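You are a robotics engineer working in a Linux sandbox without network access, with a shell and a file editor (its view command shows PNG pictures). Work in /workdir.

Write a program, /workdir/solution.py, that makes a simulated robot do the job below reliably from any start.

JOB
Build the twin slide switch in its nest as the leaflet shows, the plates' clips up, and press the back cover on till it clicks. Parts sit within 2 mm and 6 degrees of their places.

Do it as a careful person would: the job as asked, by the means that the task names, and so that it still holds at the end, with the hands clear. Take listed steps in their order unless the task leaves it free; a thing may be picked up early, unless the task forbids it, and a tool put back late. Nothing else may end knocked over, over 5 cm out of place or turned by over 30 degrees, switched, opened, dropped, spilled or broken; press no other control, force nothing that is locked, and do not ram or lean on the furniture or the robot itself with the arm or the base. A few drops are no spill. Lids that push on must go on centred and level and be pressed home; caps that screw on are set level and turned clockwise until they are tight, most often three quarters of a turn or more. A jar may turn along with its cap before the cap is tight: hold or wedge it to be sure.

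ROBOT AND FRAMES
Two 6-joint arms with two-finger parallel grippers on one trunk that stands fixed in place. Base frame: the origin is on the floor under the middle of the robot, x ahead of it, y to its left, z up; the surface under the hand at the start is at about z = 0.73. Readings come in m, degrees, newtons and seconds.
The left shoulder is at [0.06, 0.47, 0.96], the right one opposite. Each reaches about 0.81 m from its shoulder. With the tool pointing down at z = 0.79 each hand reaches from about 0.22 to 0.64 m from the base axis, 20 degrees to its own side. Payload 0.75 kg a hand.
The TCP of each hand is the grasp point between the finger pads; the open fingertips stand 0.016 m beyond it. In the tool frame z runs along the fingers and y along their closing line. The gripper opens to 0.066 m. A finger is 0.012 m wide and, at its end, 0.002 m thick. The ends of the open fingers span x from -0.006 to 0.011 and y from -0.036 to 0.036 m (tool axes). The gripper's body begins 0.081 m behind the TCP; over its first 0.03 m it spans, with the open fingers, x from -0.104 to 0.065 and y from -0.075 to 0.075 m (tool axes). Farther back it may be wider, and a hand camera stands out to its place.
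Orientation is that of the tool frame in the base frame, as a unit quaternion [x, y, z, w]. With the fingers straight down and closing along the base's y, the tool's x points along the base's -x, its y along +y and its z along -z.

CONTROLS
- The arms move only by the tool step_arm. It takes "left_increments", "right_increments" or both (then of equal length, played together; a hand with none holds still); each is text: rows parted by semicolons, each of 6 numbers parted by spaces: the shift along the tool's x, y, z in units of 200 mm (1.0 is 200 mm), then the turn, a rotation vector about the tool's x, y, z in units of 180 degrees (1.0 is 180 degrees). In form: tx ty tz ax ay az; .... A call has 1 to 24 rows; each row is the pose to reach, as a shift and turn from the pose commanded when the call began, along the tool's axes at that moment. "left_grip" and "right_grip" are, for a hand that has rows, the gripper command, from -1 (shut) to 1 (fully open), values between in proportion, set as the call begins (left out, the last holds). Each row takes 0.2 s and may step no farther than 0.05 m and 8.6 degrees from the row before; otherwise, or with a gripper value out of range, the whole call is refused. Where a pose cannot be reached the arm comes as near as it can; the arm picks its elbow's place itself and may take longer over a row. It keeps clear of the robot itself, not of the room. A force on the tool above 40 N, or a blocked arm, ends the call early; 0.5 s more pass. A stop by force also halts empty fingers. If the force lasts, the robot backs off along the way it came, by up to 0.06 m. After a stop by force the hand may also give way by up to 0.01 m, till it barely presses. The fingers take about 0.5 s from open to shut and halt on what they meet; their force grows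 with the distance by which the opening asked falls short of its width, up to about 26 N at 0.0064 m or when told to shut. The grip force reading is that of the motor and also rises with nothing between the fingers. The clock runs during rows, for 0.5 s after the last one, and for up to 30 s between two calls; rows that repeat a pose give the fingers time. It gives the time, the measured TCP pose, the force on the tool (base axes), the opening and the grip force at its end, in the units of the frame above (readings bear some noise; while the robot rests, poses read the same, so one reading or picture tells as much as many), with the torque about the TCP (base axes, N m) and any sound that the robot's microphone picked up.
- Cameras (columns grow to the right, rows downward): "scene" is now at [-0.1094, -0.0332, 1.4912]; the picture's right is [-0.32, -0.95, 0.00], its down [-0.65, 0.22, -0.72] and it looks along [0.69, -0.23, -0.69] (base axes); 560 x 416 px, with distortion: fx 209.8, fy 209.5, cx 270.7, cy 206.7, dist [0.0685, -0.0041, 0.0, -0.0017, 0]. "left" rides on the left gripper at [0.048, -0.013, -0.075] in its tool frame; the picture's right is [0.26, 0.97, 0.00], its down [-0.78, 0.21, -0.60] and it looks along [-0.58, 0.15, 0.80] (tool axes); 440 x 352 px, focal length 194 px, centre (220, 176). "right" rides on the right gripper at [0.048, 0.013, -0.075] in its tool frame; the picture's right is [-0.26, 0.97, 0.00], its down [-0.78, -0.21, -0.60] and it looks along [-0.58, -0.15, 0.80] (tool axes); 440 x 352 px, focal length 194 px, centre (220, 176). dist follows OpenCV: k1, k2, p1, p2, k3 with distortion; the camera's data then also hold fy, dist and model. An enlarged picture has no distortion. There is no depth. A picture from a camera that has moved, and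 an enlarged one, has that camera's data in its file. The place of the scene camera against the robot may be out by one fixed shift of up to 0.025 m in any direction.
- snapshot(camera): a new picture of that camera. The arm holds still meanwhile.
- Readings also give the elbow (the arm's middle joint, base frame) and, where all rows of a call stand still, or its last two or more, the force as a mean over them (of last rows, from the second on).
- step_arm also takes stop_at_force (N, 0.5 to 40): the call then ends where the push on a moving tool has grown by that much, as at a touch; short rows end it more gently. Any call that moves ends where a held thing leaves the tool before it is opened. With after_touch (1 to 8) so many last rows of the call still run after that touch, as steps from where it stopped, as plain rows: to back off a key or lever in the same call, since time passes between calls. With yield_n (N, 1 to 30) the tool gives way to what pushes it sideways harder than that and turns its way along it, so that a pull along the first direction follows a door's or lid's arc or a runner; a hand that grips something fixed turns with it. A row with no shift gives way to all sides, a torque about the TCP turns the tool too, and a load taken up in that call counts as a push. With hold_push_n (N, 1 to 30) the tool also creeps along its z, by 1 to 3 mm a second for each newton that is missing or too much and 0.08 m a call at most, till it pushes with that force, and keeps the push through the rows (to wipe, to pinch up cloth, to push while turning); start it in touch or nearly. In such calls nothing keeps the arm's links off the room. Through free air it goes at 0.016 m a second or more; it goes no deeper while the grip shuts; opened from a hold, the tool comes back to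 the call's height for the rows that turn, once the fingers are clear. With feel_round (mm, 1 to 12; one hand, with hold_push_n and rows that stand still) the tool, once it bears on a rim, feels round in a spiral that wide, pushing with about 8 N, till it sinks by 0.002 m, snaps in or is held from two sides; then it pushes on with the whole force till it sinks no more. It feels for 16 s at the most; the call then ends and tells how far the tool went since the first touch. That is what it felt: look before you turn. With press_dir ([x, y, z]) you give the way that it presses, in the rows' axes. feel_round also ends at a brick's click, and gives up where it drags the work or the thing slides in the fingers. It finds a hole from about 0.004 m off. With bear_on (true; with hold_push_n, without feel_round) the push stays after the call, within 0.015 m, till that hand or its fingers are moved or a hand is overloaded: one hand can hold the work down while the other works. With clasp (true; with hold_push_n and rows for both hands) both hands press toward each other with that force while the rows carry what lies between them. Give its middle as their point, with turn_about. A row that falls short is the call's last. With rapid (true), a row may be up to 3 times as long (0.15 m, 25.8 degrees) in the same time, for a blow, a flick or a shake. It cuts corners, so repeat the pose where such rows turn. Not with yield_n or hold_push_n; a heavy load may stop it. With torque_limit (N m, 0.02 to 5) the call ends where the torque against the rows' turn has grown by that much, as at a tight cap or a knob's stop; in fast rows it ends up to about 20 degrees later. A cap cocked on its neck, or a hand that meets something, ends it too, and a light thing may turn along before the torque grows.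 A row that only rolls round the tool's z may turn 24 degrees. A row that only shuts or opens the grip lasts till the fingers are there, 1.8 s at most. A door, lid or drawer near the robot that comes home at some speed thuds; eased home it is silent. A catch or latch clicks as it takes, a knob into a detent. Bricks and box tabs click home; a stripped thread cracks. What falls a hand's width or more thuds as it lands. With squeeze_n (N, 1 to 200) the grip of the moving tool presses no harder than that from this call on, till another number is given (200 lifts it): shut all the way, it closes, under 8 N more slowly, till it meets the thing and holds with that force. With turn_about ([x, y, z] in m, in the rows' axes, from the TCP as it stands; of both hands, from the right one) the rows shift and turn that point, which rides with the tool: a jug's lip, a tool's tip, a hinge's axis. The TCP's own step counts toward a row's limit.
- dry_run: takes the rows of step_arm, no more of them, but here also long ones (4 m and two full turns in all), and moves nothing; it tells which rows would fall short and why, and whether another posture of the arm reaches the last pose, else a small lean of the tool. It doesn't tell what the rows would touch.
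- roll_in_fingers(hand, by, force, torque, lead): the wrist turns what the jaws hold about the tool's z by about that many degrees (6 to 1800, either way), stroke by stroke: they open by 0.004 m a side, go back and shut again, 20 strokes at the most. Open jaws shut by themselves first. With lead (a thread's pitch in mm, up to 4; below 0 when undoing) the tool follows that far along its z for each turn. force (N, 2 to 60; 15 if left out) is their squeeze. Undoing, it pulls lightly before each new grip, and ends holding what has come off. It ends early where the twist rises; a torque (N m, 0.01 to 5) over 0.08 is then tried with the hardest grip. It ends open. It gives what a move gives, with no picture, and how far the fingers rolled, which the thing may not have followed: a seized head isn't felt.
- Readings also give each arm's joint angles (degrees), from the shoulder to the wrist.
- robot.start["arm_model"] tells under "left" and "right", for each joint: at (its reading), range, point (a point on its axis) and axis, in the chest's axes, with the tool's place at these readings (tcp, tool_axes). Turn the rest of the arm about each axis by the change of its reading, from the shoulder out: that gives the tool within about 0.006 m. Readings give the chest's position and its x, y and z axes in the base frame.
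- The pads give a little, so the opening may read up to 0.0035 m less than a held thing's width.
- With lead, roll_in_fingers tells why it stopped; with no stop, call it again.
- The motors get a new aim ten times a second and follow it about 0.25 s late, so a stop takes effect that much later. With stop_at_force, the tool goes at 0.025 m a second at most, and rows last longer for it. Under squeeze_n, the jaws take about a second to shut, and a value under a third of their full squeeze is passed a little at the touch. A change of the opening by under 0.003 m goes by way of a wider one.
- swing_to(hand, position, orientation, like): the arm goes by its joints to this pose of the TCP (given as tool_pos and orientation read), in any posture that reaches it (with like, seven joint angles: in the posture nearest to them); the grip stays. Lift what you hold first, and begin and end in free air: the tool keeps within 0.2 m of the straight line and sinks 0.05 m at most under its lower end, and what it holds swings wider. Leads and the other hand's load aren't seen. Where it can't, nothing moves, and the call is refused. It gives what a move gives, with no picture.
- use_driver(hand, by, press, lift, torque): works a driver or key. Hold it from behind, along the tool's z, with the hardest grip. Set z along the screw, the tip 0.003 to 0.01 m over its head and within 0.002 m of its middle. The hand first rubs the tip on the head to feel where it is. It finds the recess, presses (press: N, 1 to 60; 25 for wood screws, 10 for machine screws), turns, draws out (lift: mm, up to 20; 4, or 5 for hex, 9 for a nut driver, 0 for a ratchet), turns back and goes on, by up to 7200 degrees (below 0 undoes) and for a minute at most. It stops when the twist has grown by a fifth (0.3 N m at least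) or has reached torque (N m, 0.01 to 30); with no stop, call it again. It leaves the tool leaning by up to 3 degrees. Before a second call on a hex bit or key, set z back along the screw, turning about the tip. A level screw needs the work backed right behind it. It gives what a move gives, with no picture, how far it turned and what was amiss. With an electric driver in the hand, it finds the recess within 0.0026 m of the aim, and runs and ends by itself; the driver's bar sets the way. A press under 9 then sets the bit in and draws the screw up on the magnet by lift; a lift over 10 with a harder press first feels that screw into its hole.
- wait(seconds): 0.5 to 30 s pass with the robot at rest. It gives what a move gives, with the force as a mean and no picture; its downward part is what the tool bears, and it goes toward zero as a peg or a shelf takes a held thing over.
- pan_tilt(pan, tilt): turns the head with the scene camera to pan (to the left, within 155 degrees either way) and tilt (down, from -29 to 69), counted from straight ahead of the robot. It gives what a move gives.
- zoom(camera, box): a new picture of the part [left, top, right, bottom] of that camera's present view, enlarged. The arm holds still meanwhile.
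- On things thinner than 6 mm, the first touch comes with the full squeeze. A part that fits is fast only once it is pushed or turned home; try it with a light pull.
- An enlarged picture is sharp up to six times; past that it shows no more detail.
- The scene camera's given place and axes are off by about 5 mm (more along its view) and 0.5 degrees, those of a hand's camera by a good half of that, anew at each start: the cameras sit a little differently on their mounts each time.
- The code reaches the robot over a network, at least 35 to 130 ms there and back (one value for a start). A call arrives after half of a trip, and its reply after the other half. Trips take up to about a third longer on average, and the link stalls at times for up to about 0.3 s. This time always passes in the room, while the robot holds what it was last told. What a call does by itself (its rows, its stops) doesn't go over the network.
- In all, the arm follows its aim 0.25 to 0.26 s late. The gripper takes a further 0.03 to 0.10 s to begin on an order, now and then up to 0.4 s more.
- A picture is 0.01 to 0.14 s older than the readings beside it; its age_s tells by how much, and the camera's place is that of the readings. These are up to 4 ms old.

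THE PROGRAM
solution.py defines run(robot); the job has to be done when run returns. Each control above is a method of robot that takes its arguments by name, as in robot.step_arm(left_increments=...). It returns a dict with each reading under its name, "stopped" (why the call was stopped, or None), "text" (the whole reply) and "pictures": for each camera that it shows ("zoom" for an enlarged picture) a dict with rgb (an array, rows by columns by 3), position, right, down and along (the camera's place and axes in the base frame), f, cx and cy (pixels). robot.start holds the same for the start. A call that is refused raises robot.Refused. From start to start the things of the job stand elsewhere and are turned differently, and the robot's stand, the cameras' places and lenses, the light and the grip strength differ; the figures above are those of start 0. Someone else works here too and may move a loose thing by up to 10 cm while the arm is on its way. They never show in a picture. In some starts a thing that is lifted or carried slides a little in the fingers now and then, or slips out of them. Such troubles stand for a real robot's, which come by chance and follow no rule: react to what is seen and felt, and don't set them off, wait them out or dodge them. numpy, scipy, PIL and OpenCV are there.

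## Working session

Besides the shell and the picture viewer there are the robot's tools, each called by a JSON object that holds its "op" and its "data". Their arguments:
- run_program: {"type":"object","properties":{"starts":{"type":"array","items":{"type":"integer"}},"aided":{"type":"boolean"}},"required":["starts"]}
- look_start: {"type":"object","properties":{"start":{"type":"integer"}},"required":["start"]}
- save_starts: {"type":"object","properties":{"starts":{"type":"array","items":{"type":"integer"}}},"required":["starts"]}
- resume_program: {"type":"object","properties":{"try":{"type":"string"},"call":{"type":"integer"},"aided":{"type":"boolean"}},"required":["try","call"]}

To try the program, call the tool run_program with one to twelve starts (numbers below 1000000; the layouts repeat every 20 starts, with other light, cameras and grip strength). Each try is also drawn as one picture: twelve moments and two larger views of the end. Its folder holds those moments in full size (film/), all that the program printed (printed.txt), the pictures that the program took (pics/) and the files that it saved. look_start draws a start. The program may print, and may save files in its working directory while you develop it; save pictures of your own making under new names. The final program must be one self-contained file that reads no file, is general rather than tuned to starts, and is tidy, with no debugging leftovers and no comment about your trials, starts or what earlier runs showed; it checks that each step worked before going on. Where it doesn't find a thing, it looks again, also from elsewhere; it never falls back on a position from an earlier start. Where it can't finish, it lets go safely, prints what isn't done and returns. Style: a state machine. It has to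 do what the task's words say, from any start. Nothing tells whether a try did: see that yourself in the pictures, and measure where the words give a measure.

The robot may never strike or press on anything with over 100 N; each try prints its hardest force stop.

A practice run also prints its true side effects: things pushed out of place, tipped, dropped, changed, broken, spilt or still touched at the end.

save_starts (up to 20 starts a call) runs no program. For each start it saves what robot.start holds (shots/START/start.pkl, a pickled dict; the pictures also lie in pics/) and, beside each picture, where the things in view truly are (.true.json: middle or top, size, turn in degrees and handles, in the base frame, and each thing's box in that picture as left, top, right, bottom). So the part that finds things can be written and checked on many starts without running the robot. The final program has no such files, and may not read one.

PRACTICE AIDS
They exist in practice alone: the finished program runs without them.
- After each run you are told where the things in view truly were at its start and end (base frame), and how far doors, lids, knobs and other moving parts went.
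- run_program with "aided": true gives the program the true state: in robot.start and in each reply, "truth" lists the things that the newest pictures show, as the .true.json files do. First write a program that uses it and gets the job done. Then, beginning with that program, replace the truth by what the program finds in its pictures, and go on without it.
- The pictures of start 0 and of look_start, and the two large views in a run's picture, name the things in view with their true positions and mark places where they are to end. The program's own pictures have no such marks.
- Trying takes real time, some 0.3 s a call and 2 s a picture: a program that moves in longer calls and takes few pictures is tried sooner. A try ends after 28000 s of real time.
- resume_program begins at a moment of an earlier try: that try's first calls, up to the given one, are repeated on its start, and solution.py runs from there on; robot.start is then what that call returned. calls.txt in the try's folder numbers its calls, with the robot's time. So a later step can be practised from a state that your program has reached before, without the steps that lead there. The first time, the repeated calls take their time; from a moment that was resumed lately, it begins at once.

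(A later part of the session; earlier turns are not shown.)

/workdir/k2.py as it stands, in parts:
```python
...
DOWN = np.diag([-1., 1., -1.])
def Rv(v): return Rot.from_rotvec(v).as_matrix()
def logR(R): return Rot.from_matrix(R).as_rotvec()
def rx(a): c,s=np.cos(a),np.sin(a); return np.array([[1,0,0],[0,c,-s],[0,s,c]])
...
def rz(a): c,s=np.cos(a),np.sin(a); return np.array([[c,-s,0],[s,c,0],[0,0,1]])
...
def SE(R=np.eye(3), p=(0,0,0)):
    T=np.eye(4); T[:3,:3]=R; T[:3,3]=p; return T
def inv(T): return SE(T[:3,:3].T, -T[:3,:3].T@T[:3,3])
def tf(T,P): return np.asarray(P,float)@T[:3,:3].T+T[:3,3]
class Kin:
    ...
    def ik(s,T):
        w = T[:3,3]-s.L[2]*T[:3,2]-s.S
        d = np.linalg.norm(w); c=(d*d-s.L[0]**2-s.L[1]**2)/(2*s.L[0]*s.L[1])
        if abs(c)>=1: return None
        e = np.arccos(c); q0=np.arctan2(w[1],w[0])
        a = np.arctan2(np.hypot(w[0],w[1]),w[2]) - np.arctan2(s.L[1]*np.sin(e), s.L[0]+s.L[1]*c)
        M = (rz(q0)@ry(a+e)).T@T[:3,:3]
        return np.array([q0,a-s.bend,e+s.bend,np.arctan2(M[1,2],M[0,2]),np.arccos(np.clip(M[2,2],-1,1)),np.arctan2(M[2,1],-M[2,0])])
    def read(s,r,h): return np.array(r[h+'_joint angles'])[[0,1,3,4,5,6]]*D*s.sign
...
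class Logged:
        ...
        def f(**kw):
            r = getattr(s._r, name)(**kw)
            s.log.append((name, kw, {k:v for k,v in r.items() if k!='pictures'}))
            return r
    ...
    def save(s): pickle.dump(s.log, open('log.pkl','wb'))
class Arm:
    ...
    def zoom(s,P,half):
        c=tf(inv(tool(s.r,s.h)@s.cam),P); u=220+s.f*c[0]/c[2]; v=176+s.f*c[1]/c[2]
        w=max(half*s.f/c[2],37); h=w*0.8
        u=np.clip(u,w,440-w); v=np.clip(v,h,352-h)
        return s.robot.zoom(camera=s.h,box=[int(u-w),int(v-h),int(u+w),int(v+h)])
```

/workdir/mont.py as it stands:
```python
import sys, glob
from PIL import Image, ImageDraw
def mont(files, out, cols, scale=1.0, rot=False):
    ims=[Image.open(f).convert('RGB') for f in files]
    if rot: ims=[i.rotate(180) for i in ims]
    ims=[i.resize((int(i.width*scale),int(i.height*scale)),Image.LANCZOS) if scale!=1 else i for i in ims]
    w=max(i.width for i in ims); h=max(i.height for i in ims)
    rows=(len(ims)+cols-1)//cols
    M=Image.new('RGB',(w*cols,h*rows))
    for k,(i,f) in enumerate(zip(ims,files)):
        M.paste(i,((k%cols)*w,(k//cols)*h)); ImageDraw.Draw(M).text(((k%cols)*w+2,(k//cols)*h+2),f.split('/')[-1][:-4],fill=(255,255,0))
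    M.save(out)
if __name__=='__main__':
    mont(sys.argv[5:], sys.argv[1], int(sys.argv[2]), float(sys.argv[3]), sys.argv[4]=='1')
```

View /tmp/m.png

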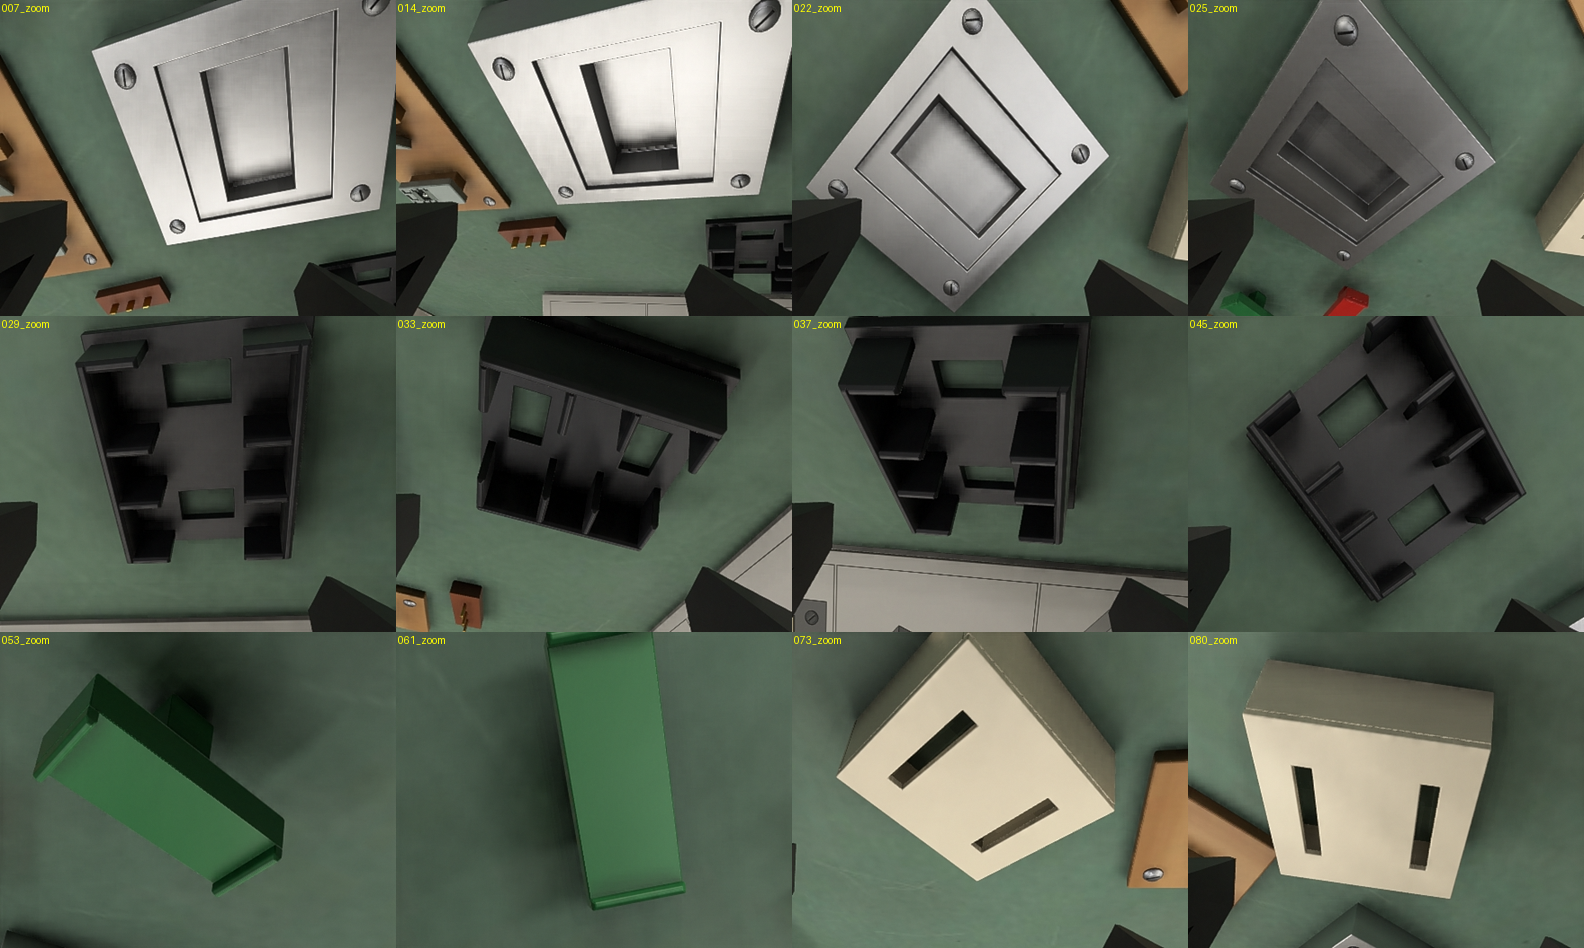

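View /tmp/m2.png

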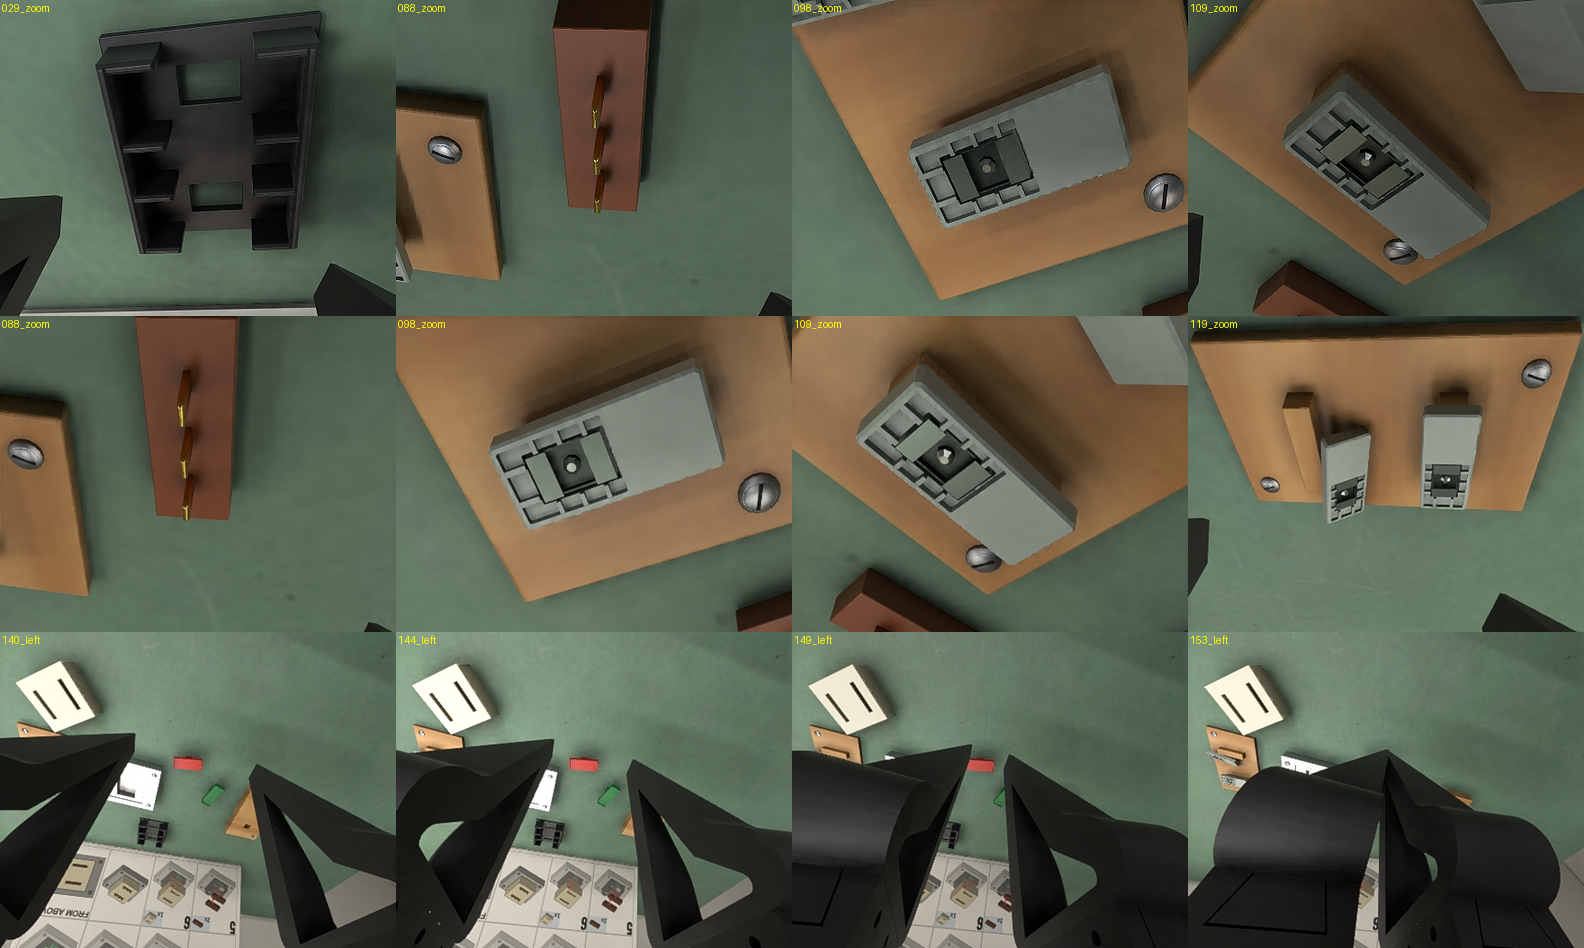

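```bash
cd /workdir; cat > vis.py <<'EOF'
import cv2
MM=1e-3
class Shape:
    """A union of boxes (x0,x1,y0,y1,z0,z1,edge radius; mm) with points sampled along its edges."""
    def __init__(s, boxes, step=1.5, like=None):
        B=np.array(boxes,float); s.lo=B[:,0:6:2]*MM; s.hi=B[:,1:6:2]*MM; s.rad=B[:,6]*MM
        if like is None:
            rows=[]
            for b in range(len(B)):
                for ax in range(3):
                    length=B[b,2*ax+1]-B[b,2*ax]; n=max(1,int(length/step))
                    if length<2.5: continue
                    for su in (-1,1):
                        for sv in (-1,1):
                            for t in (np.arange(n)+.5)/n:
                                if min(t,1-t)*length>0.7: rows.append((b,ax,su,sv,t))
            s.rows=np.array(rows)
        else: s.rows=like.rows
        s.place()
        if like is None:
            e=0.06*MM
            q=np.array([s.inside(s.P+e*(i*s.U+j*s.V)) for i,j in ((1,1),(1,-1),(-1,1))])
            convex=~q.any(0); concave=~q[0]&q[1]&q[2]; side=~q[0]&False
            cA=q[0]&q[1]&~q[2]; cB=q[0]&~q[1]&q[2]
            keep=convex|concave|cA|cB
            s.convex=convex[keep]; s.out=np.stack([np.where(cA,-1,1),np.where(cB,-1,1)],1)[keep]
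            s.rows=s.rows[keep]; s.place()
        else: s.convex,s.out=like.convex,like.out
        s.N=s.U*s.out[:,:1]+s.V*s.out[:,1:]
        s.r=s.rad[s.rows[:,0].astype(int)]*s.convex
        s.centre=(s.lo.min(0)+s.hi.max(0))/2
    def place(s):
        b,ax=s.rows[:,0].astype(int),s.rows[:,1].astype(int); I=np.eye(3)
        s.E=I[ax]; s.U=I[(ax+1)%3]*s.rows[:,2:3]; s.V=I[(ax+2)%3]*s.rows[:,3:4]
        s.P=(s.lo[b]+s.hi[b])/2+(s.hi[b]-s.lo[b])/2*(s.U+s.V+s.E*(2*s.rows[:,4:5]-1))
    def inside(s,P): return ((P[:,None]>s.lo)&(P[:,None]<s.hi)).all(2).any(1)
    def blocks(s,P,eye,grow=0.):
        d=eye-P; d=np.where(np.abs(d)<1e-12,1e-12,d)[:,None]
        a=(s.lo-grow-P[:,None])/d; b=(s.hi+grow-P[:,None])/d
        t0=np.minimum(a,b).max(2); t1=np.maximum(a,b).min(2)
        return ((t1>np.maximum(t0,0))&(t0<1)).any(1)
    def contour(s,eye,idx):
        P,U,V,E,r=s.P[idx],s.U[idx],s.V[idx],s.E[idx],s.r[idx,None]
        v=eye-P; a=(v*U).sum(1); b=(v*V).sum(1)
        sil=(a*b<0)&s.convex[idx]
        n=np.where(sil[:,None],U*np.abs(b)[:,None]+V*np.abs(a)[:,None],U+V)
        n/=np.linalg.norm(n,axis=1)[:,None]
        return P+r*(n-U-V),sil
    def visible(s,eye):
        return np.flatnonzero(~s.blocks(s.P+s.N*0.05*MM,eye))
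class Pic:
    def __init__(s,p):
        s.rgb=np.asarray(p['rgb']); s.f=p['f']; s.c=np.array([p['cx'],p['cy']])-0.5; s.h,s.w=s.rgb.shape[:2]
        s.T=SE(Rot.from_matrix(np.stack([p['right'],p['down'],p['along']],1)).as_matrix(),p['position'])
        s.im=cv2.GaussianBlur(s.rgb.astype(np.float32),(0,0),0.8)
    def px(s,C): return s.c+s.f*C[...,:2]/C[...,2:]
    def at(s,im,uv):
        return cv2.remap(im,uv[...,0].astype(np.float32),uv[...,1].astype(np.float32),cv2.INTER_LINEAR,borderMode=cv2.BORDER_REPLICATE)
def project(pic,shape,T,idx=None):
    eye=inv(T)[:3,3]
    if idx is None: idx=shape.visible(eye)
    P,sil=shape.contour(eye,idx); C=tf(T,P); uv=pic.px(C)
    t=pic.px(C+shape.E[idx]@T[:3,:3].T*1e-4)-uv; t/=np.linalg.norm(t,axis=1)[:,None]+1e-12
    return idx,P,uv,np.stack([-t[:,1],t[:,0]],1),sil
def seek(pic,uv,n,reach):
    k=np.arange(-reach-1,reach+2,0.5); t=np.stack([n[:,1],-n[:,0]],1)
    prof=sum(pic.at(pic.im,uv[:,None]+t[:,None]*o+n[:,None]*k[None,:,None]) for o in (-2,0,2))/3
    g=np.linalg.norm(prof[:,2:]-prof[:,:-2],axis=2)/np.sqrt(prof[:,1:-1].mean(2)/100+0.1); k=k[1:-1]
    peak=(g[:,1:-1]>=g[:,2:])&(g[:,1:-1]>g[:,:-2])
    j=(np.sqrt(g[:,1:-1])*peak*np.exp(-(k[1:-1]/reach)**2)).argmax(1)+1; i=np.arange(len(uv))
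    a,b,c=g[i,j-1],g[i,j],g[i,j+1]
    return k[j]+0.25*(a-c)/np.minimum(a-2*b+c,-1e-6), b*peak[i,j-1]
EOF
cat > dev.py <<'EOF'
exec(open('/workdir/k2.py').read()); exec(open('/workdir/vis.py').read())
import json, glob
from PIL import Image
np.set_printoptions(precision=2, suppress=True, linewidth=200)
def load(f):
    p=json.load(open(f[:-4]+'.json')); p['rgb']=np.array(Image.open(f).convert('RGB')); return Pic(p)
def draw(pic,items,scale=1.5,gain=1):
    im=cv2.resize((255*(pic.rgb/255.)**(1/gain)).astype(np.uint8),None,fx=scale,fy=scale,interpolation=cv2.INTER_CUBIC)
    for sh,T in items:
        _,_,uv,_,sil=project(pic,sh,T)
        for p,s in zip(uv,sil):
            if np.abs(p).max()<3000: cv2.circle(im,tuple((((p+.5)*scale-.5)*16).astype(int)),14,(255,0,255) if s else (0,255,255),-1,cv2.LINE_AA,4)
    return im
def sheet(ims,out='/tmp/m.png',cols=3):
    h=max(i.shape[0] for i in ims); w=max(i.shape[1] for i in ims)
    M=np.zeros((h*((len(ims)+cols-1)//cols),w*cols,3),np.uint8)
    for k,i in enumerate(ims): M[k//cols*h:k//cols*h+i.shape[0],k%cols*w:k%cols*w+i.shape[1]]=i
    Image.fromarray(M).save(out)
def coarse(pic,sh,T,R=150,sig=3):
    g=cv2.GaussianBlur(pic.im,(0,0),1.2); gx=cv2.Sobel(g,cv2.CV_32F,1,0)/8; gy=cv2.Sobel(g,cv2.CV_32F,0,1)/8
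    mag=np.sqrt((gx**2+gy**2).sum(2)); maps=[]
    for o in range(12):
        a=o*np.pi/12; r=np.linalg.norm(gx*np.cos(a)+gy*np.sin(a),axis=2)
        r=(r/(mag+1e-3))**8*np.minimum(mag/6,1)
        maps.append(np.pad(cv2.GaussianBlur(cv2.dilate(r.astype(np.float32),np.ones((2*sig+1,2*sig+1))),(0,0),sig*.6),400))
    maps=np.array(maps)
    for rr in (R,30,10):
        best=None
        for dz in (0.94,0.97,1,1.03,1.06):
          for rot in (-4,-2,0,2,4):
            c=tf(T,sh.centre); T2=SE(p=c*dz)@SE(Rv(c/np.linalg.norm(c)*rot*D))@SE(p=-c)@T
            _,_,uv,n,sil=project(pic,sh,T2); o=np.round(np.arctan2(n[:,1],n[:,0])/np.pi*12).astype(int)%12
            uv=np.clip(np.round(uv).astype(int)+400,rr,[pic.w+799-rr,pic.h+799-rr]); S=0
            for (u,v),oo in list(zip(uv,o))[::3]: S=S+maps[oo,v-rr:v+rr+1:2,u-rr:u+rr+1:2]
            j=np.unravel_index(S.argmax(),S.shape); d=np.array([j[1],j[0]])*2-rr
            if best is None or S.max()/len(uv)>best[0]: best=(S.max()/len(uv),T2,d)
        _,T2,d=best; c=tf(T2,sh.centre); c2=c+np.r_[d*c[2]/pic.f,0]; ax=np.cross(c,c2)/np.linalg.norm(c)/np.linalg.norm(c2)
        T=SE(p=c2)@SE(Rv(ax*0.5))@SE(p=-c)@T2
    return T
def bundle(pics,Ts,make,par,free,sched,step=1.5,prior=1.0):
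    par=dict(par); p0=dict(par)
    for reach,fp in sched:
        sh=Shape(make(par),step); names=free if fp else []; npar=len(names)
        H=np.zeros((6*len(pics)+npar,)*2); g=np.zeros(len(H)); rs=[]
        shs=[Shape(make({**par,k:par[k]+0.01}),like=sh) for k in names]
        for i,(pic,T) in enumerate(zip(pics,Ts)):
            idx,P,uv,n,sil=project(pic,sh,T)
            ok=(uv>3).all(1)&(uv<[pic.w-4,pic.h-4]).all(1); idx,P,uv,n,sil=[a[ok] for a in (idx,P,uv,n,sil)]
            d,st=seek(pic,uv,n,reach)
            w=np.minimum(st/15,1)/(1+(d/(0.3*reach))**2)**2*np.where(sil|(sh.r[idx]==0),1,0.1)
            C=tf(T,P); a=np.c_[n*pic.f/C[:,2:],-(n*(uv-pic.c)).sum(1)/C[:,2]]@T[:3,:3]
            J=np.zeros((len(d),len(H))); J[:,6*i:6*i+6]=np.c_[a,np.cross(P-sh.centre,a)]
            for k,s2 in enumerate(shs): J[:,6*len(pics)+k]=((project(pic,s2,T,idx)[2]-uv)*n).sum(1)/0.01
            H+=J.T@(J*w[:,None]); g+=J.T@(w*d); rs.append(np.sqrt((w*d*d).sum()/w.sum()))
        H+=np.diag(np.r_[np.tile([1e3]*3+[10]*3,len(pics)),[prior]*npar])
        x=np.linalg.solve(H,g)
        for i in range(len(pics)): Ts[i]=Ts[i]@SE(p=sh.centre+x[6*i:6*i+3])@SE(Rv(x[6*i+3:6*i+6]))@SE(p=-sh.centre)
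        for k,nm in enumerate(names): par[nm]+=x[6*len(pics)+k]
    sd=np.sqrt(np.diag(np.linalg.inv(H))[6*len(pics):])*0.7
    print('rms',np.array(rs)); print(' '.join('%s=%.2f(%.2f)'%(k,par[k],s) for k,s in zip(names,sd)))
    return par,Ts
def ring(ox,oy,ix,iy,z0,z1,r=0):
    return [(-ox,-ix,-oy,oy,z0,z1,r),(ix,ox,-oy,oy,z0,z1,r),(-ix,ix,-oy,-iy,z0,z1,r),(-ix,ix,iy,oy,z0,z1,r)]
def zooms(run): return sorted(glob.glob(f'/workdir/runs/{run}/pics/*zoom.png'))
EOF
cat > fit1.py <<'EOF'
exec(open('/workdir/dev.py').read())
import sys
def nest(p): return [(-p['a'],p['a'],-p['b'],p['b'],-p['h'],-p['ds'],0)]+ring(p['a'],p['b'],p['sa'],p['sb'],-p['ds'],-p['dp'])+ring(p['a'],p['b'],p['pa'],p['pb'],-p['dp'],0)
def frame(p):
    a,b,t=p['a'],p['b'],p['t']; r=p['r']
    B=[(-a,-p['sa'],-b,b,0,t,0),(p['sa'],a,-b,b,0,t,0),(-p['sa'],p['sa'],-p['s0'],p['s0'],0,t,0),(-p['sa'],p['sa'],p['s1'],b,0,t,0),(-p['sa'],p['sa'],-b,-p['s1'],0,t,0)]
    for sx in (-1,1):
        B.append((*sorted((sx*p['wi'],sx*p['wo'])),-p['oo'],p['oo'],t,p['h'],r))
        for sy in (-1,1):
            B.append((*sorted((sx*p['g'],sx*p['wi'])),*sorted((sy*p['oi'],sy*p['oo'])),t,p['h'],r))
            B.append((*sorted((sx*p['g2'],sx*p['wi'])),*sorted((sy*p['ii'],sy*p['io'])),t,p['h2'],r))
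    return B
def slider(p): return [(-p['k'],p['k'],-p['kb'],p['kb'],0,p['z0'],p['r']),(-p['a'],p['a'],-p['b'],p['b'],p['z0'],p['z1'],p['r']),(-p['a'],-p['l'],-p['b'],p['b'],p['z1'],p['z2'],p['r2']),(p['l'],p['a'],-p['b'],p['b'],p['z1'],p['z2'],p['r2'])]
def term(p): return [(-p['a'],p['a'],-p['b'],p['b'],0,p['h'],p['r'])]+[(k*p['d']-p['w'],k*p['d']+p['w'],-p['t'],p['t'],p['h'],p['h2'],0.2) for k in (-1,0,1)]
def cover(p):
    a,b,h=p['a'],p['b'],p['h']; t=h-p['t']
    return [(-a,-p['sa'],-b,b,t,h,p['r']),(p['sa'],a,-b,b,t,h,p['r']),(-p['sa'],p['sa'],-p['s0'],p['s0'],t,h,p['r']),(-p['sa'],p['sa'],p['s1'],b,t,h,p['r']),(-p['sa'],p['sa'],-b,-p['s1'],t,h,p['r'])]+ring(a,b,a-2,b-2,0,t,p['r'])
def plate(p): return [(-p['a'],p['a'],-p['b'],p['b'],0,p['h'],p['r'])]
def rack(p): return [(-p['a'],p['a'],-p['b'],p['b'],0,p['h'],0.3)]+[(-p['ra'],p['ra'],k*p['d']-p['rb'],k*p['d']+p['rb'],p['h'],p['h2'],0.3) for k in (-1,1)]
def holder(p):
    a,b,h,w,d=p['a'],p['b'],p['h'],p['w'],p['d']
    return [(-a,-w,-b,b,0,h,0),(w,a,-b,b,0,h,0),(-w,w,-b,-d-w,0,h,0),(-w,w,-d+w,d-w,0,h,0),(-w,w,d+w,b,0,h,0)]
J={'nest':(nest,dict(a=47,b=42,h=18,ds=14,dp=2,sa=14,sb=26,pa=30,pb=32),range(0,6),[.49,.2,.748],-90),
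'frame':(frame,dict(a=29.5,b=31.5,t=2.5,r=.5,sa=9,s0=12,s1=22,wi=24.5,wo=26.5,oo=28.5,oi=26.5,g=12,g2=12,ii=6,io=8,h=21,h2=21),range(6,11),[.605,.277,.73],93),
'slider':(slider,dict(k=4.5,kb=4.5,z0=14,z1=22,z2=25,a=21,b=8.5,l=19,r=.8,r2=.6),range(11,16),[.466,.36,.73],162),
'cover':(cover,dict(a=29.5,b=31.5,h=25,t=2,sa=17,s0=14,s1=19,r=0.),range(16,20),[.386,.135,.73],35),
'term':(term,dict(a=23.5,b=8.5,h=8,h2=18,d=12,w=2.5,t=.5,r=.1),range(20,24),[.576,.13,.73],-85),
'plate':(plate,dict(a=18.5,b=8.5,h=4.5,r=.5),range(24,29),[.519,.095,.744],-90),
'rack':(rack,dict(a=28,b=50,h=6,h2=14,ra=16,rb=4,d=24),range(29,33),[.495,.095,.73],-90),
'holder':(holder,dict(a=28,b=50,h=16,w=5,d=23),range(33,36),[.49,.45,.73],-90)}
if __name__=='__main__':
    name=sys.argv[1]; make,par,ids,P,yaw=J[name]
    pics=[load(zooms(r)[i]) for r in ('011_start11','011_start31') for i in ids]
    sh=Shape(make(par)); Ts=[coarse(p,sh,inv(p.T)@SE(rz(yaw*D),P)) for p in pics]
    fixed=sys.argv[2].split(',')
    par,Ts=bundle(pics,Ts,make,par,[k for k in par if k not in fixed],[(14,0)]*3+[(10,0)]*3+[(10,1)]*5+[(6,1)]*5+[(3,1)]*6+[(2,1)]*4)
    sh=Shape(make(par)); pickle.dump((par,Ts,[p.T for p in pics]),open(f'/tmp/{name}.pkl','wb'))
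    for p,T in zip(pics,Ts): W=p.T@T; print((W[:3,3]-P)*1000, logR(W[:3,:3]@rz(-yaw*D))/D)
    sheet([draw(p,[(sh,T)],1.1,1.6 if name=='frame' else 1) for p,T in list(zip(pics,Ts))[::2][:6]])
EOF
time python3 fit1.py frame a
```

```text
rms [0.25 0.32 0.26 0.22 0.33 0.24 0.3  0.26 0.21 0.28]
b=31.88(0.02) t=3.73(0.03) r=0.06(0.04) sa=9.09(0.02) s0=12.78(0.02) s1=23.56(0.02) wi=24.31(0.02) wo=27.23(0.02) oo=29.53(0.02) oi=27.09(0.02) g=12.36(0.02) g2=12.33(0.02) ii=6.84(0.02) io=9.19(0.02) h=20.09(0.04) h2=20.46(0.05)
[-4.4   1.13  0.28] [ 2.37 -0.23 -1.94]
[-6.07  3.65 -4.03] [ 0.75 -0.   -2.39]
[-6.14 -4.11 -2.35] [ 2.29  0.27 -2.35]
[ 1.51 -2.95  3.63] [ 2.59  0.   -1.44]
[ 0.22 -0.93  1.24] [-1.6   0.12 -2.34]
[ 0.93  4.54 -4.56] [ 1.94 -0.19 -1.88]
[-1.03  0.35 -7.11] [-0.1   0.21 -2.31]
[ 1.16 -0.91 -5.83] [ 2.06  0.05 -2.27]
[ 2.56  3.97 -0.25] [ 2.54 -0.44 -1.33]
[-2.21 -2.11 -5.78] [ 1.75  0.37 -2.22]
real	0m33.987s
user	0m34.448s
sys	0m5.677s
```

View /tmp/m.png

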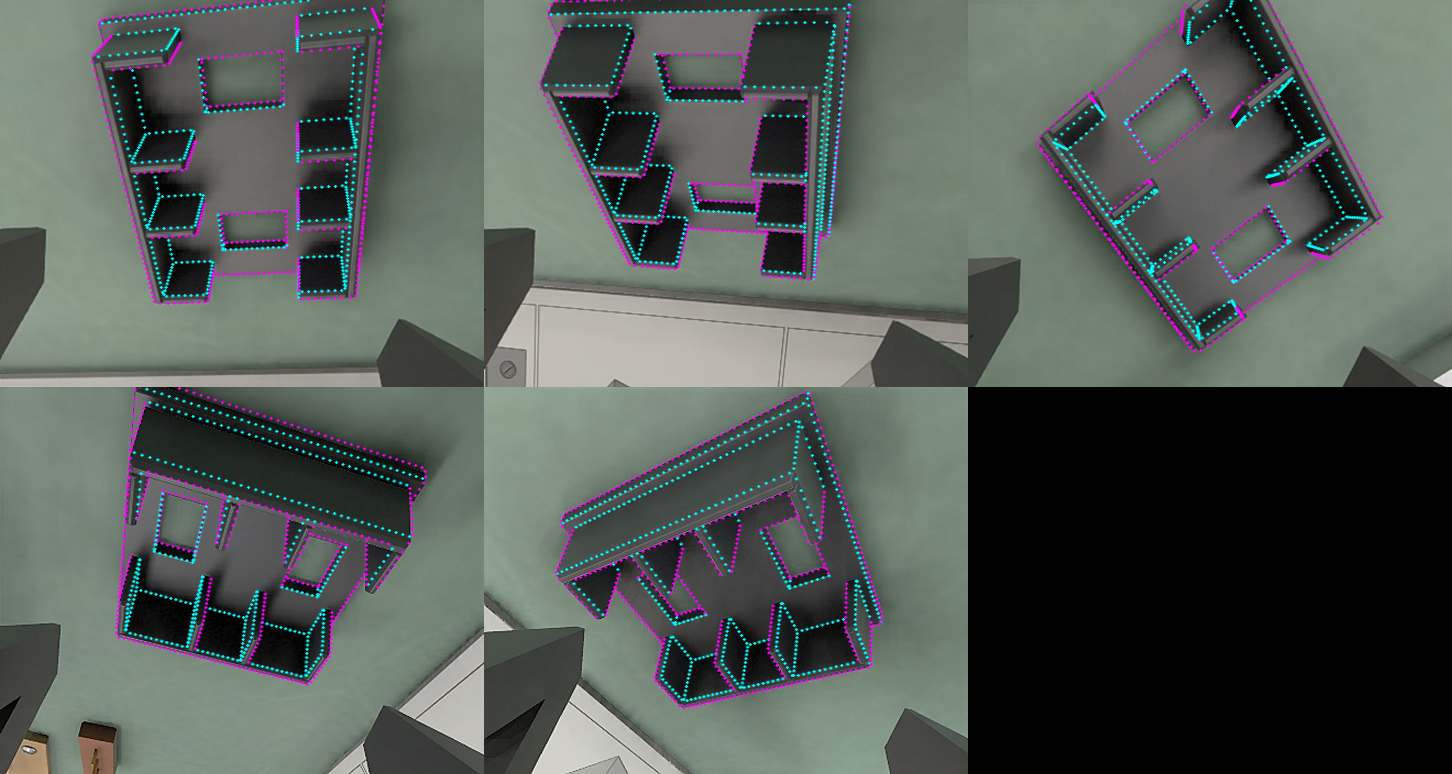

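```bash
cd /workdir; export OMP_NUM_THREADS=1 OPENBLAS_NUM_THREADS=1; for a in "nest pa" "slider a" "cover a" "term a" "plate a" "rack d" "holder b"; do set -- $a; echo == $1; python3 fit1.py $1 $2 | head -$([ $1 = nest ] && echo 14 || echo 3) ; cp /tmp/m.png /tmp/m_$1.png; done; python3 - <<'EOF'
from PIL import Image
ims=[Image.open(f'/tmp/m_{n}.png') for n in ('nest','slider','cover','term','plate','rack','holder')]
M=Image.new('RGB',(484*3,387*3))
for k,(i,j) in enumerate(((0,1),(1,1),(1,2),(2,1),(3,1),(3,0),(4,1),(5,1),(6,1))): M.paste(ims[i].crop((484*j,0,484*j+484,387)),(k%3*484,k//3*387))
M.save('/tmp/m.png')
EOF
```

```text
== nest
rms [0.27 0.25 0.28 0.25 0.22 0.28 0.23 0.23 0.23 0.22 0.23 0.23]
a=49.54(0.02) b=41.76(0.02) h=18.69(0.07) ds=15.26(0.05) dp=2.83(0.02) sa=15.10(0.01) sb=25.83(0.02) pb=32.12(0.02)
[-4.29 22.66  3.77] [ 2.11 -0.7  -2.06]
[-6.4   7.   -0.54] [ 1.13 -0.28 -2.47]
[-9.93 -1.19  2.46] [ 1.63  1.14 -2.51]
[ 1.73 15.46  7.11] [ 2.44 -0.6  -1.53]
[ 0.33 19.54  3.31] [ 1.75  0.35 -2.55]
[ 5.55 20.78  5.44] [ 2.13  0.58 -1.09]
[ 1.32 25.47 -0.8 ] [ 2.28 -0.53 -1.81]
[-2.15  2.64 -4.64] [ 1.22  0.06 -2.45]
[-0.59 19.85 -2.92] [ 1.73 -0.23 -2.36]
[ 4.18 22.3   3.23] [ 2.06 -1.15 -1.53]
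[-2.21 19.03 -2.43] [ 1.98 -0.04 -2.32]
[ 1.79 22.99  1.28] [ 2.2  -0.16 -1.17]
== slider
rms [0.3  0.23 0.23 0.15 0.21 0.24 0.27 0.22 0.12 0.23]
k=4.97(0.04) kb=4.35(0.11) z0=13.82(0.14) z1=21.05(0.14) z2=22.94(0.16) b=8.20(0.02) l=19.04(0.02) r=0.41(0.07) r2=0.54(0.12)
[-5.28  0.46  2.31] [ 3.55 -0.43 -2.2 ]
== cover
rms [0.14 0.14 0.14 0.16 0.12 0.13 0.14 0.14]
b=31.84(0.01) h=24.94(0.04) t=0.00(0.02) sa=16.63(0.02) s0=15.37(0.01) s1=20.98(0.02) r=0.00(0.03)
[-2.83  4.37  0.33] [ 2.36 -0.61 -1.67]
== term
rms [0.21 0.3  0.13 0.18 0.2  0.2  0.25 0.17]
b=8.40(0.03) h=8.37(0.07) h2=16.82(0.08) d=12.04(0.02) w=2.33(0.02) t=0.66(0.02) r=0.76(0.13)
[-4.09  2.06  1.04] [ 1.09 -0.86 -1.73]
== plate
rms [0.24 0.2  0.14 0.18 0.09 0.23 0.21 0.11 0.18 0.24]
b=8.47(0.02) h=3.87(0.11) r=-0.37(0.17)
[-2.41  1.81 -2.86] [ 6.65 -6.15 -0.43]
== rack
rms [0.3  0.22 0.16 0.17 0.27 0.26 0.19 0.2 ]
a=28.86(0.04) b=50.19(0.05) h=6.47(0.10) h2=16.42(0.11) ra=15.90(0.04) rb=3.31(0.02)
[ -0.98   7.61 -16.56] [ 7.5   4.21 -1.8 ]
== holder
rms [0.16 0.16 0.19 0.16 0.15 0.17]
a=29.05(0.02) h=15.14(0.05) w=5.45(0.02) d=21.46(0.03)
[-6.47 -1.65 16.93] [ 2.02  0.93 -2.37]
```

View /tmp/m.png

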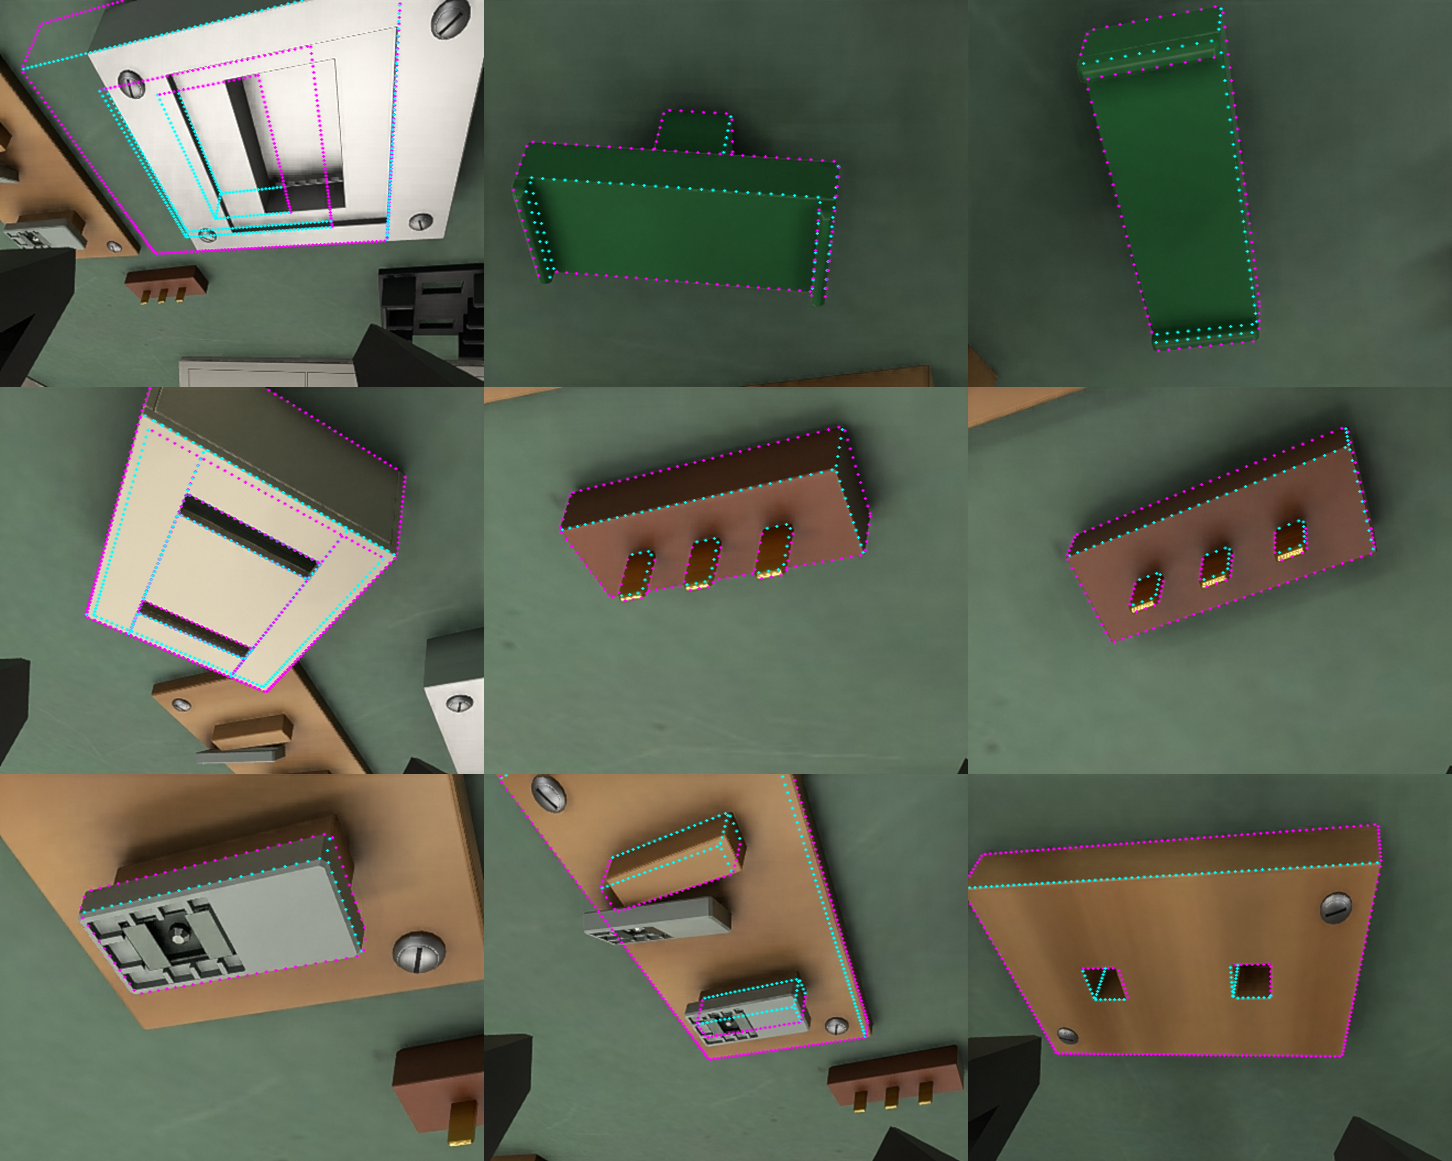

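```bash
cd /workdir
export OMP_NUM_THREADS=1 OPENBLAS_NUM_THREADS=1
sed -i "s/dict(a=47,b=42,h=18,ds=14,dp=2,sa=14,sb=26,pa=30,pb=32),range(0,6),\[.49,.2,.748\]/dict(a=49.5,b=41.8,h=18,ds=15,dp=2.8,sa=15,sb=25.8,pa=29.8,pb=32),range(0,6),[.49,.22,.748]/; s/dict(a=28,b=50,h=6,h2=14,ra=16,rb=4,d=24)/dict(a=29,b=48,h=6,h2=14,ra=16,rb=4.5,d=24)/; s/dict(k=4.5,kb=4.5,z0=14,z1=22,z2=25,a=21,b=8.5,l=19,r=.8,r2=.6)/dict(k=4.8,kb=4.8,z0=14.4,z1=21.6,z2=24.6,a=21,b=8.4,l=19,r=.8,r2=.6)/" fit1.py
python3 - <<'EOF'
s=open('fit1.py').read()
s=s.replace("    sh=Shape(make(par)); Ts=[coarse(p,sh,inv(p.T)@SE(rz(yaw*D),P)) for p in pics]\n","""    sh=Shape(make(par)); Ts=[coarse(p,sh,inv(p.T)@SE(rz(yaw*D),P)) for p in pics]
    if name=='slider':
        z=zooms('005_start0'); z=[load(f) for f in z[6:10]]; pics=pics[:4]+z+pics[5:]; Ts=Ts[:4]+[coarse(p,sh,inv(p.T)@W@SE(p=-sh.centre)) for p,W in zip(z,[SE(rz(-120*D)@rx(-90*D),[.574,.241,.738])]*2+[SE(rz(35*D),[.54,.102,.742])]*2)]+Ts[5:]
""")
open('fit1.py','w').write(s)
EOF
for a in "nest pa" "slider a" "rack d"; do set -- $a; echo == $1; python3 fit1.py $1 $2 >/tmp/o; head -$([ $1 = nest ] && echo 14 || echo 3) /tmp/o; cp /tmp/m.png /tmp/m_$1.png; done
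cp k2.py solution.py; cat >> solution.py <<'EOF'
def run(robot):
    robot = Logged(robot)
    try: go(robot)
    finally: robot.save()
def go(robot):
    L=Arm(robot,'left'); R=Arm(robot,'right')
    R.go(R.K.ik(SE(DOWN,[0.25,-0.3,1.0])))
    P=np.array([0.33,0.0,0.92])
    robot.pan_tilt(pan=8,tilt=48)
    for k,roll in enumerate((0,90,180,-90,45)):
        Rl=rx(-50*D)@rz(roll*D)@DOWN
        q=L.K.ik(SE(Rl,P)); L.go(q,left_grip=-0.4)
        Rr=rx(30*D)@rz(90*D)@DOWN
        if k==0: R.go(R.K.ik(SE(Rr,P+[0,0.02,0.02]-Rr@[0.02,0,0.13])))
        R.r=robot.wait(seconds=0.5)
        R.zoom(P-Rl[:,2]*0.05,0.13); R.zoom(P-Rl[:,2]*0.005,0.04)
        robot.zoom(camera='scene',box=[190,140,330,244])
EOF
```

```text
== nest
rms [0.27 0.21 0.25 0.27 0.22 0.29 0.22 0.19 0.23 0.23 0.24 0.24]
a=49.26(0.02) b=41.55(0.02) h=18.56(0.07) ds=15.23(0.04) dp=2.87(0.02) sa=15.05(0.01) sb=25.71(0.02) pb=31.94(0.02)
[-4.62  2.67  4.61] [ 2.13 -0.67 -2.06]
[-5.5   7.03  0.5 ] [ 1.22 -0.22 -2.47]
[-7.72 -1.45  1.09] [ 1.95 -0.22 -2.4 ]
[ 1.39 -4.98  7.54] [ 2.43 -0.75 -1.53]
[ 0.34 -0.47  4.14] [ 1.75  0.36 -2.55]
[5.78 0.32 6.13] [ 2.19  0.6  -1.1 ]
[1.   5.45 0.02] [ 2.31 -0.53 -1.79]
[-1.26  2.64 -3.54] [ 1.05  0.1  -2.48]
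[-1.18  0.04 -2.27] [ 1.68 -0.2  -2.39]
[3.71 1.79 3.9 ] [ 2.07 -1.12 -1.52]
[-2.19 -0.97 -1.57] [ 1.98 -0.04 -2.32]
[2.03 2.53 2.01] [ 2.22 -0.18 -1.17]
== slider
rms [0.32 0.24 0.25 0.22 0.23 0.22 0.28 0.28 0.23 0.26 0.21 0.12 0.23]
k=4.95(0.03) kb=4.50(0.05) z0=13.47(0.07) z1=20.74(0.07) z2=22.68(0.10) b=8.23(0.01) l=19.05(0.02) r=0.47(0.05) r2=0.54(0.12)
[-5.26  0.45  2.53] [ 3.61 -0.44 -2.17]
== rack
rms [0.22 0.25 0.23 0.26 0.22 0.26 0.2  0.26]
a=28.79(0.04) b=47.70(0.05) h=5.74(0.11) h2=13.42(0.12) ra=15.31(0.04) rb=3.99(0.02)
[-6.83  6.94 15.74] [ 1.93 -0.44 -1.84]
```

{"op": "run_program", "data": {"starts": [9]}}

```text
start 9: the program ran to its end; ended at 35 s after 31 calls; force stops 0; side effects: none; picture: runs/012_start9/film.png
truly, at the start (base frame, m): slide switch frame middle [0.376, 0.111, 0.74], turned -35.0 degrees; green slider middle [0.605, 0.135, 0.742], turned 59.0 degrees; red slider middle [0.416, 0.286, 0.742], turned 38.0 degrees; staked switch plate middle [0.487, -0.056, 0.738], turned -87.0 degrees; terminal block middle [0.582, -0.1, 0.739], turned 24.0 degrees; staked switch plate middle [0.519, -0.055, 0.746], turned -90.0 degrees; terminal block middle [0.355, -0.004, 0.739], turned 138.0 degrees; back cover middle [0.379, -0.095, 0.742], turned -151.0 degrees
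truly, at the end (base frame, m): slide switch frame middle [0.376, 0.111, 0.74], turned -35.0 degrees; green slider middle [0.605, 0.135, 0.742], turned 59.0 degrees; red slider middle [0.416, 0.286, 0.742], turned 38.0 degrees; staked switch plate middle [0.487, -0.056, 0.738], turned -87.0 degrees; terminal block middle [0.582, -0.1, 0.739], turned 24.0 degrees; staked switch plate middle [0.519, -0.055, 0.746], turned -90.0 degrees; terminal block middle [0.355, -0.004, 0.739], turned 138.0 degrees; back cover middle [0.379, -0.095, 0.742], turned -151.0 degrees; nest insert middle [0.465, -0.345, 0.737], turned -94.0 degrees; leaflet middle [0.762, 0.076, 0.863], turned -85.0 degrees
```

```bash
cd /workdir; python3 - <<'EOF'
from mont import mont
import glob
z=sorted(glob.glob('runs/012_start9/pics/*zoom.png'))
mont([z[i] for i in (0,3,6,9,1,4,7,10)],'/tmp/m.png',4,0.9)
mont([z[i] for i in (2,5,8,11)],'/tmp/m2.png',4,0.7)
EOF
```

```text
(no output)
```

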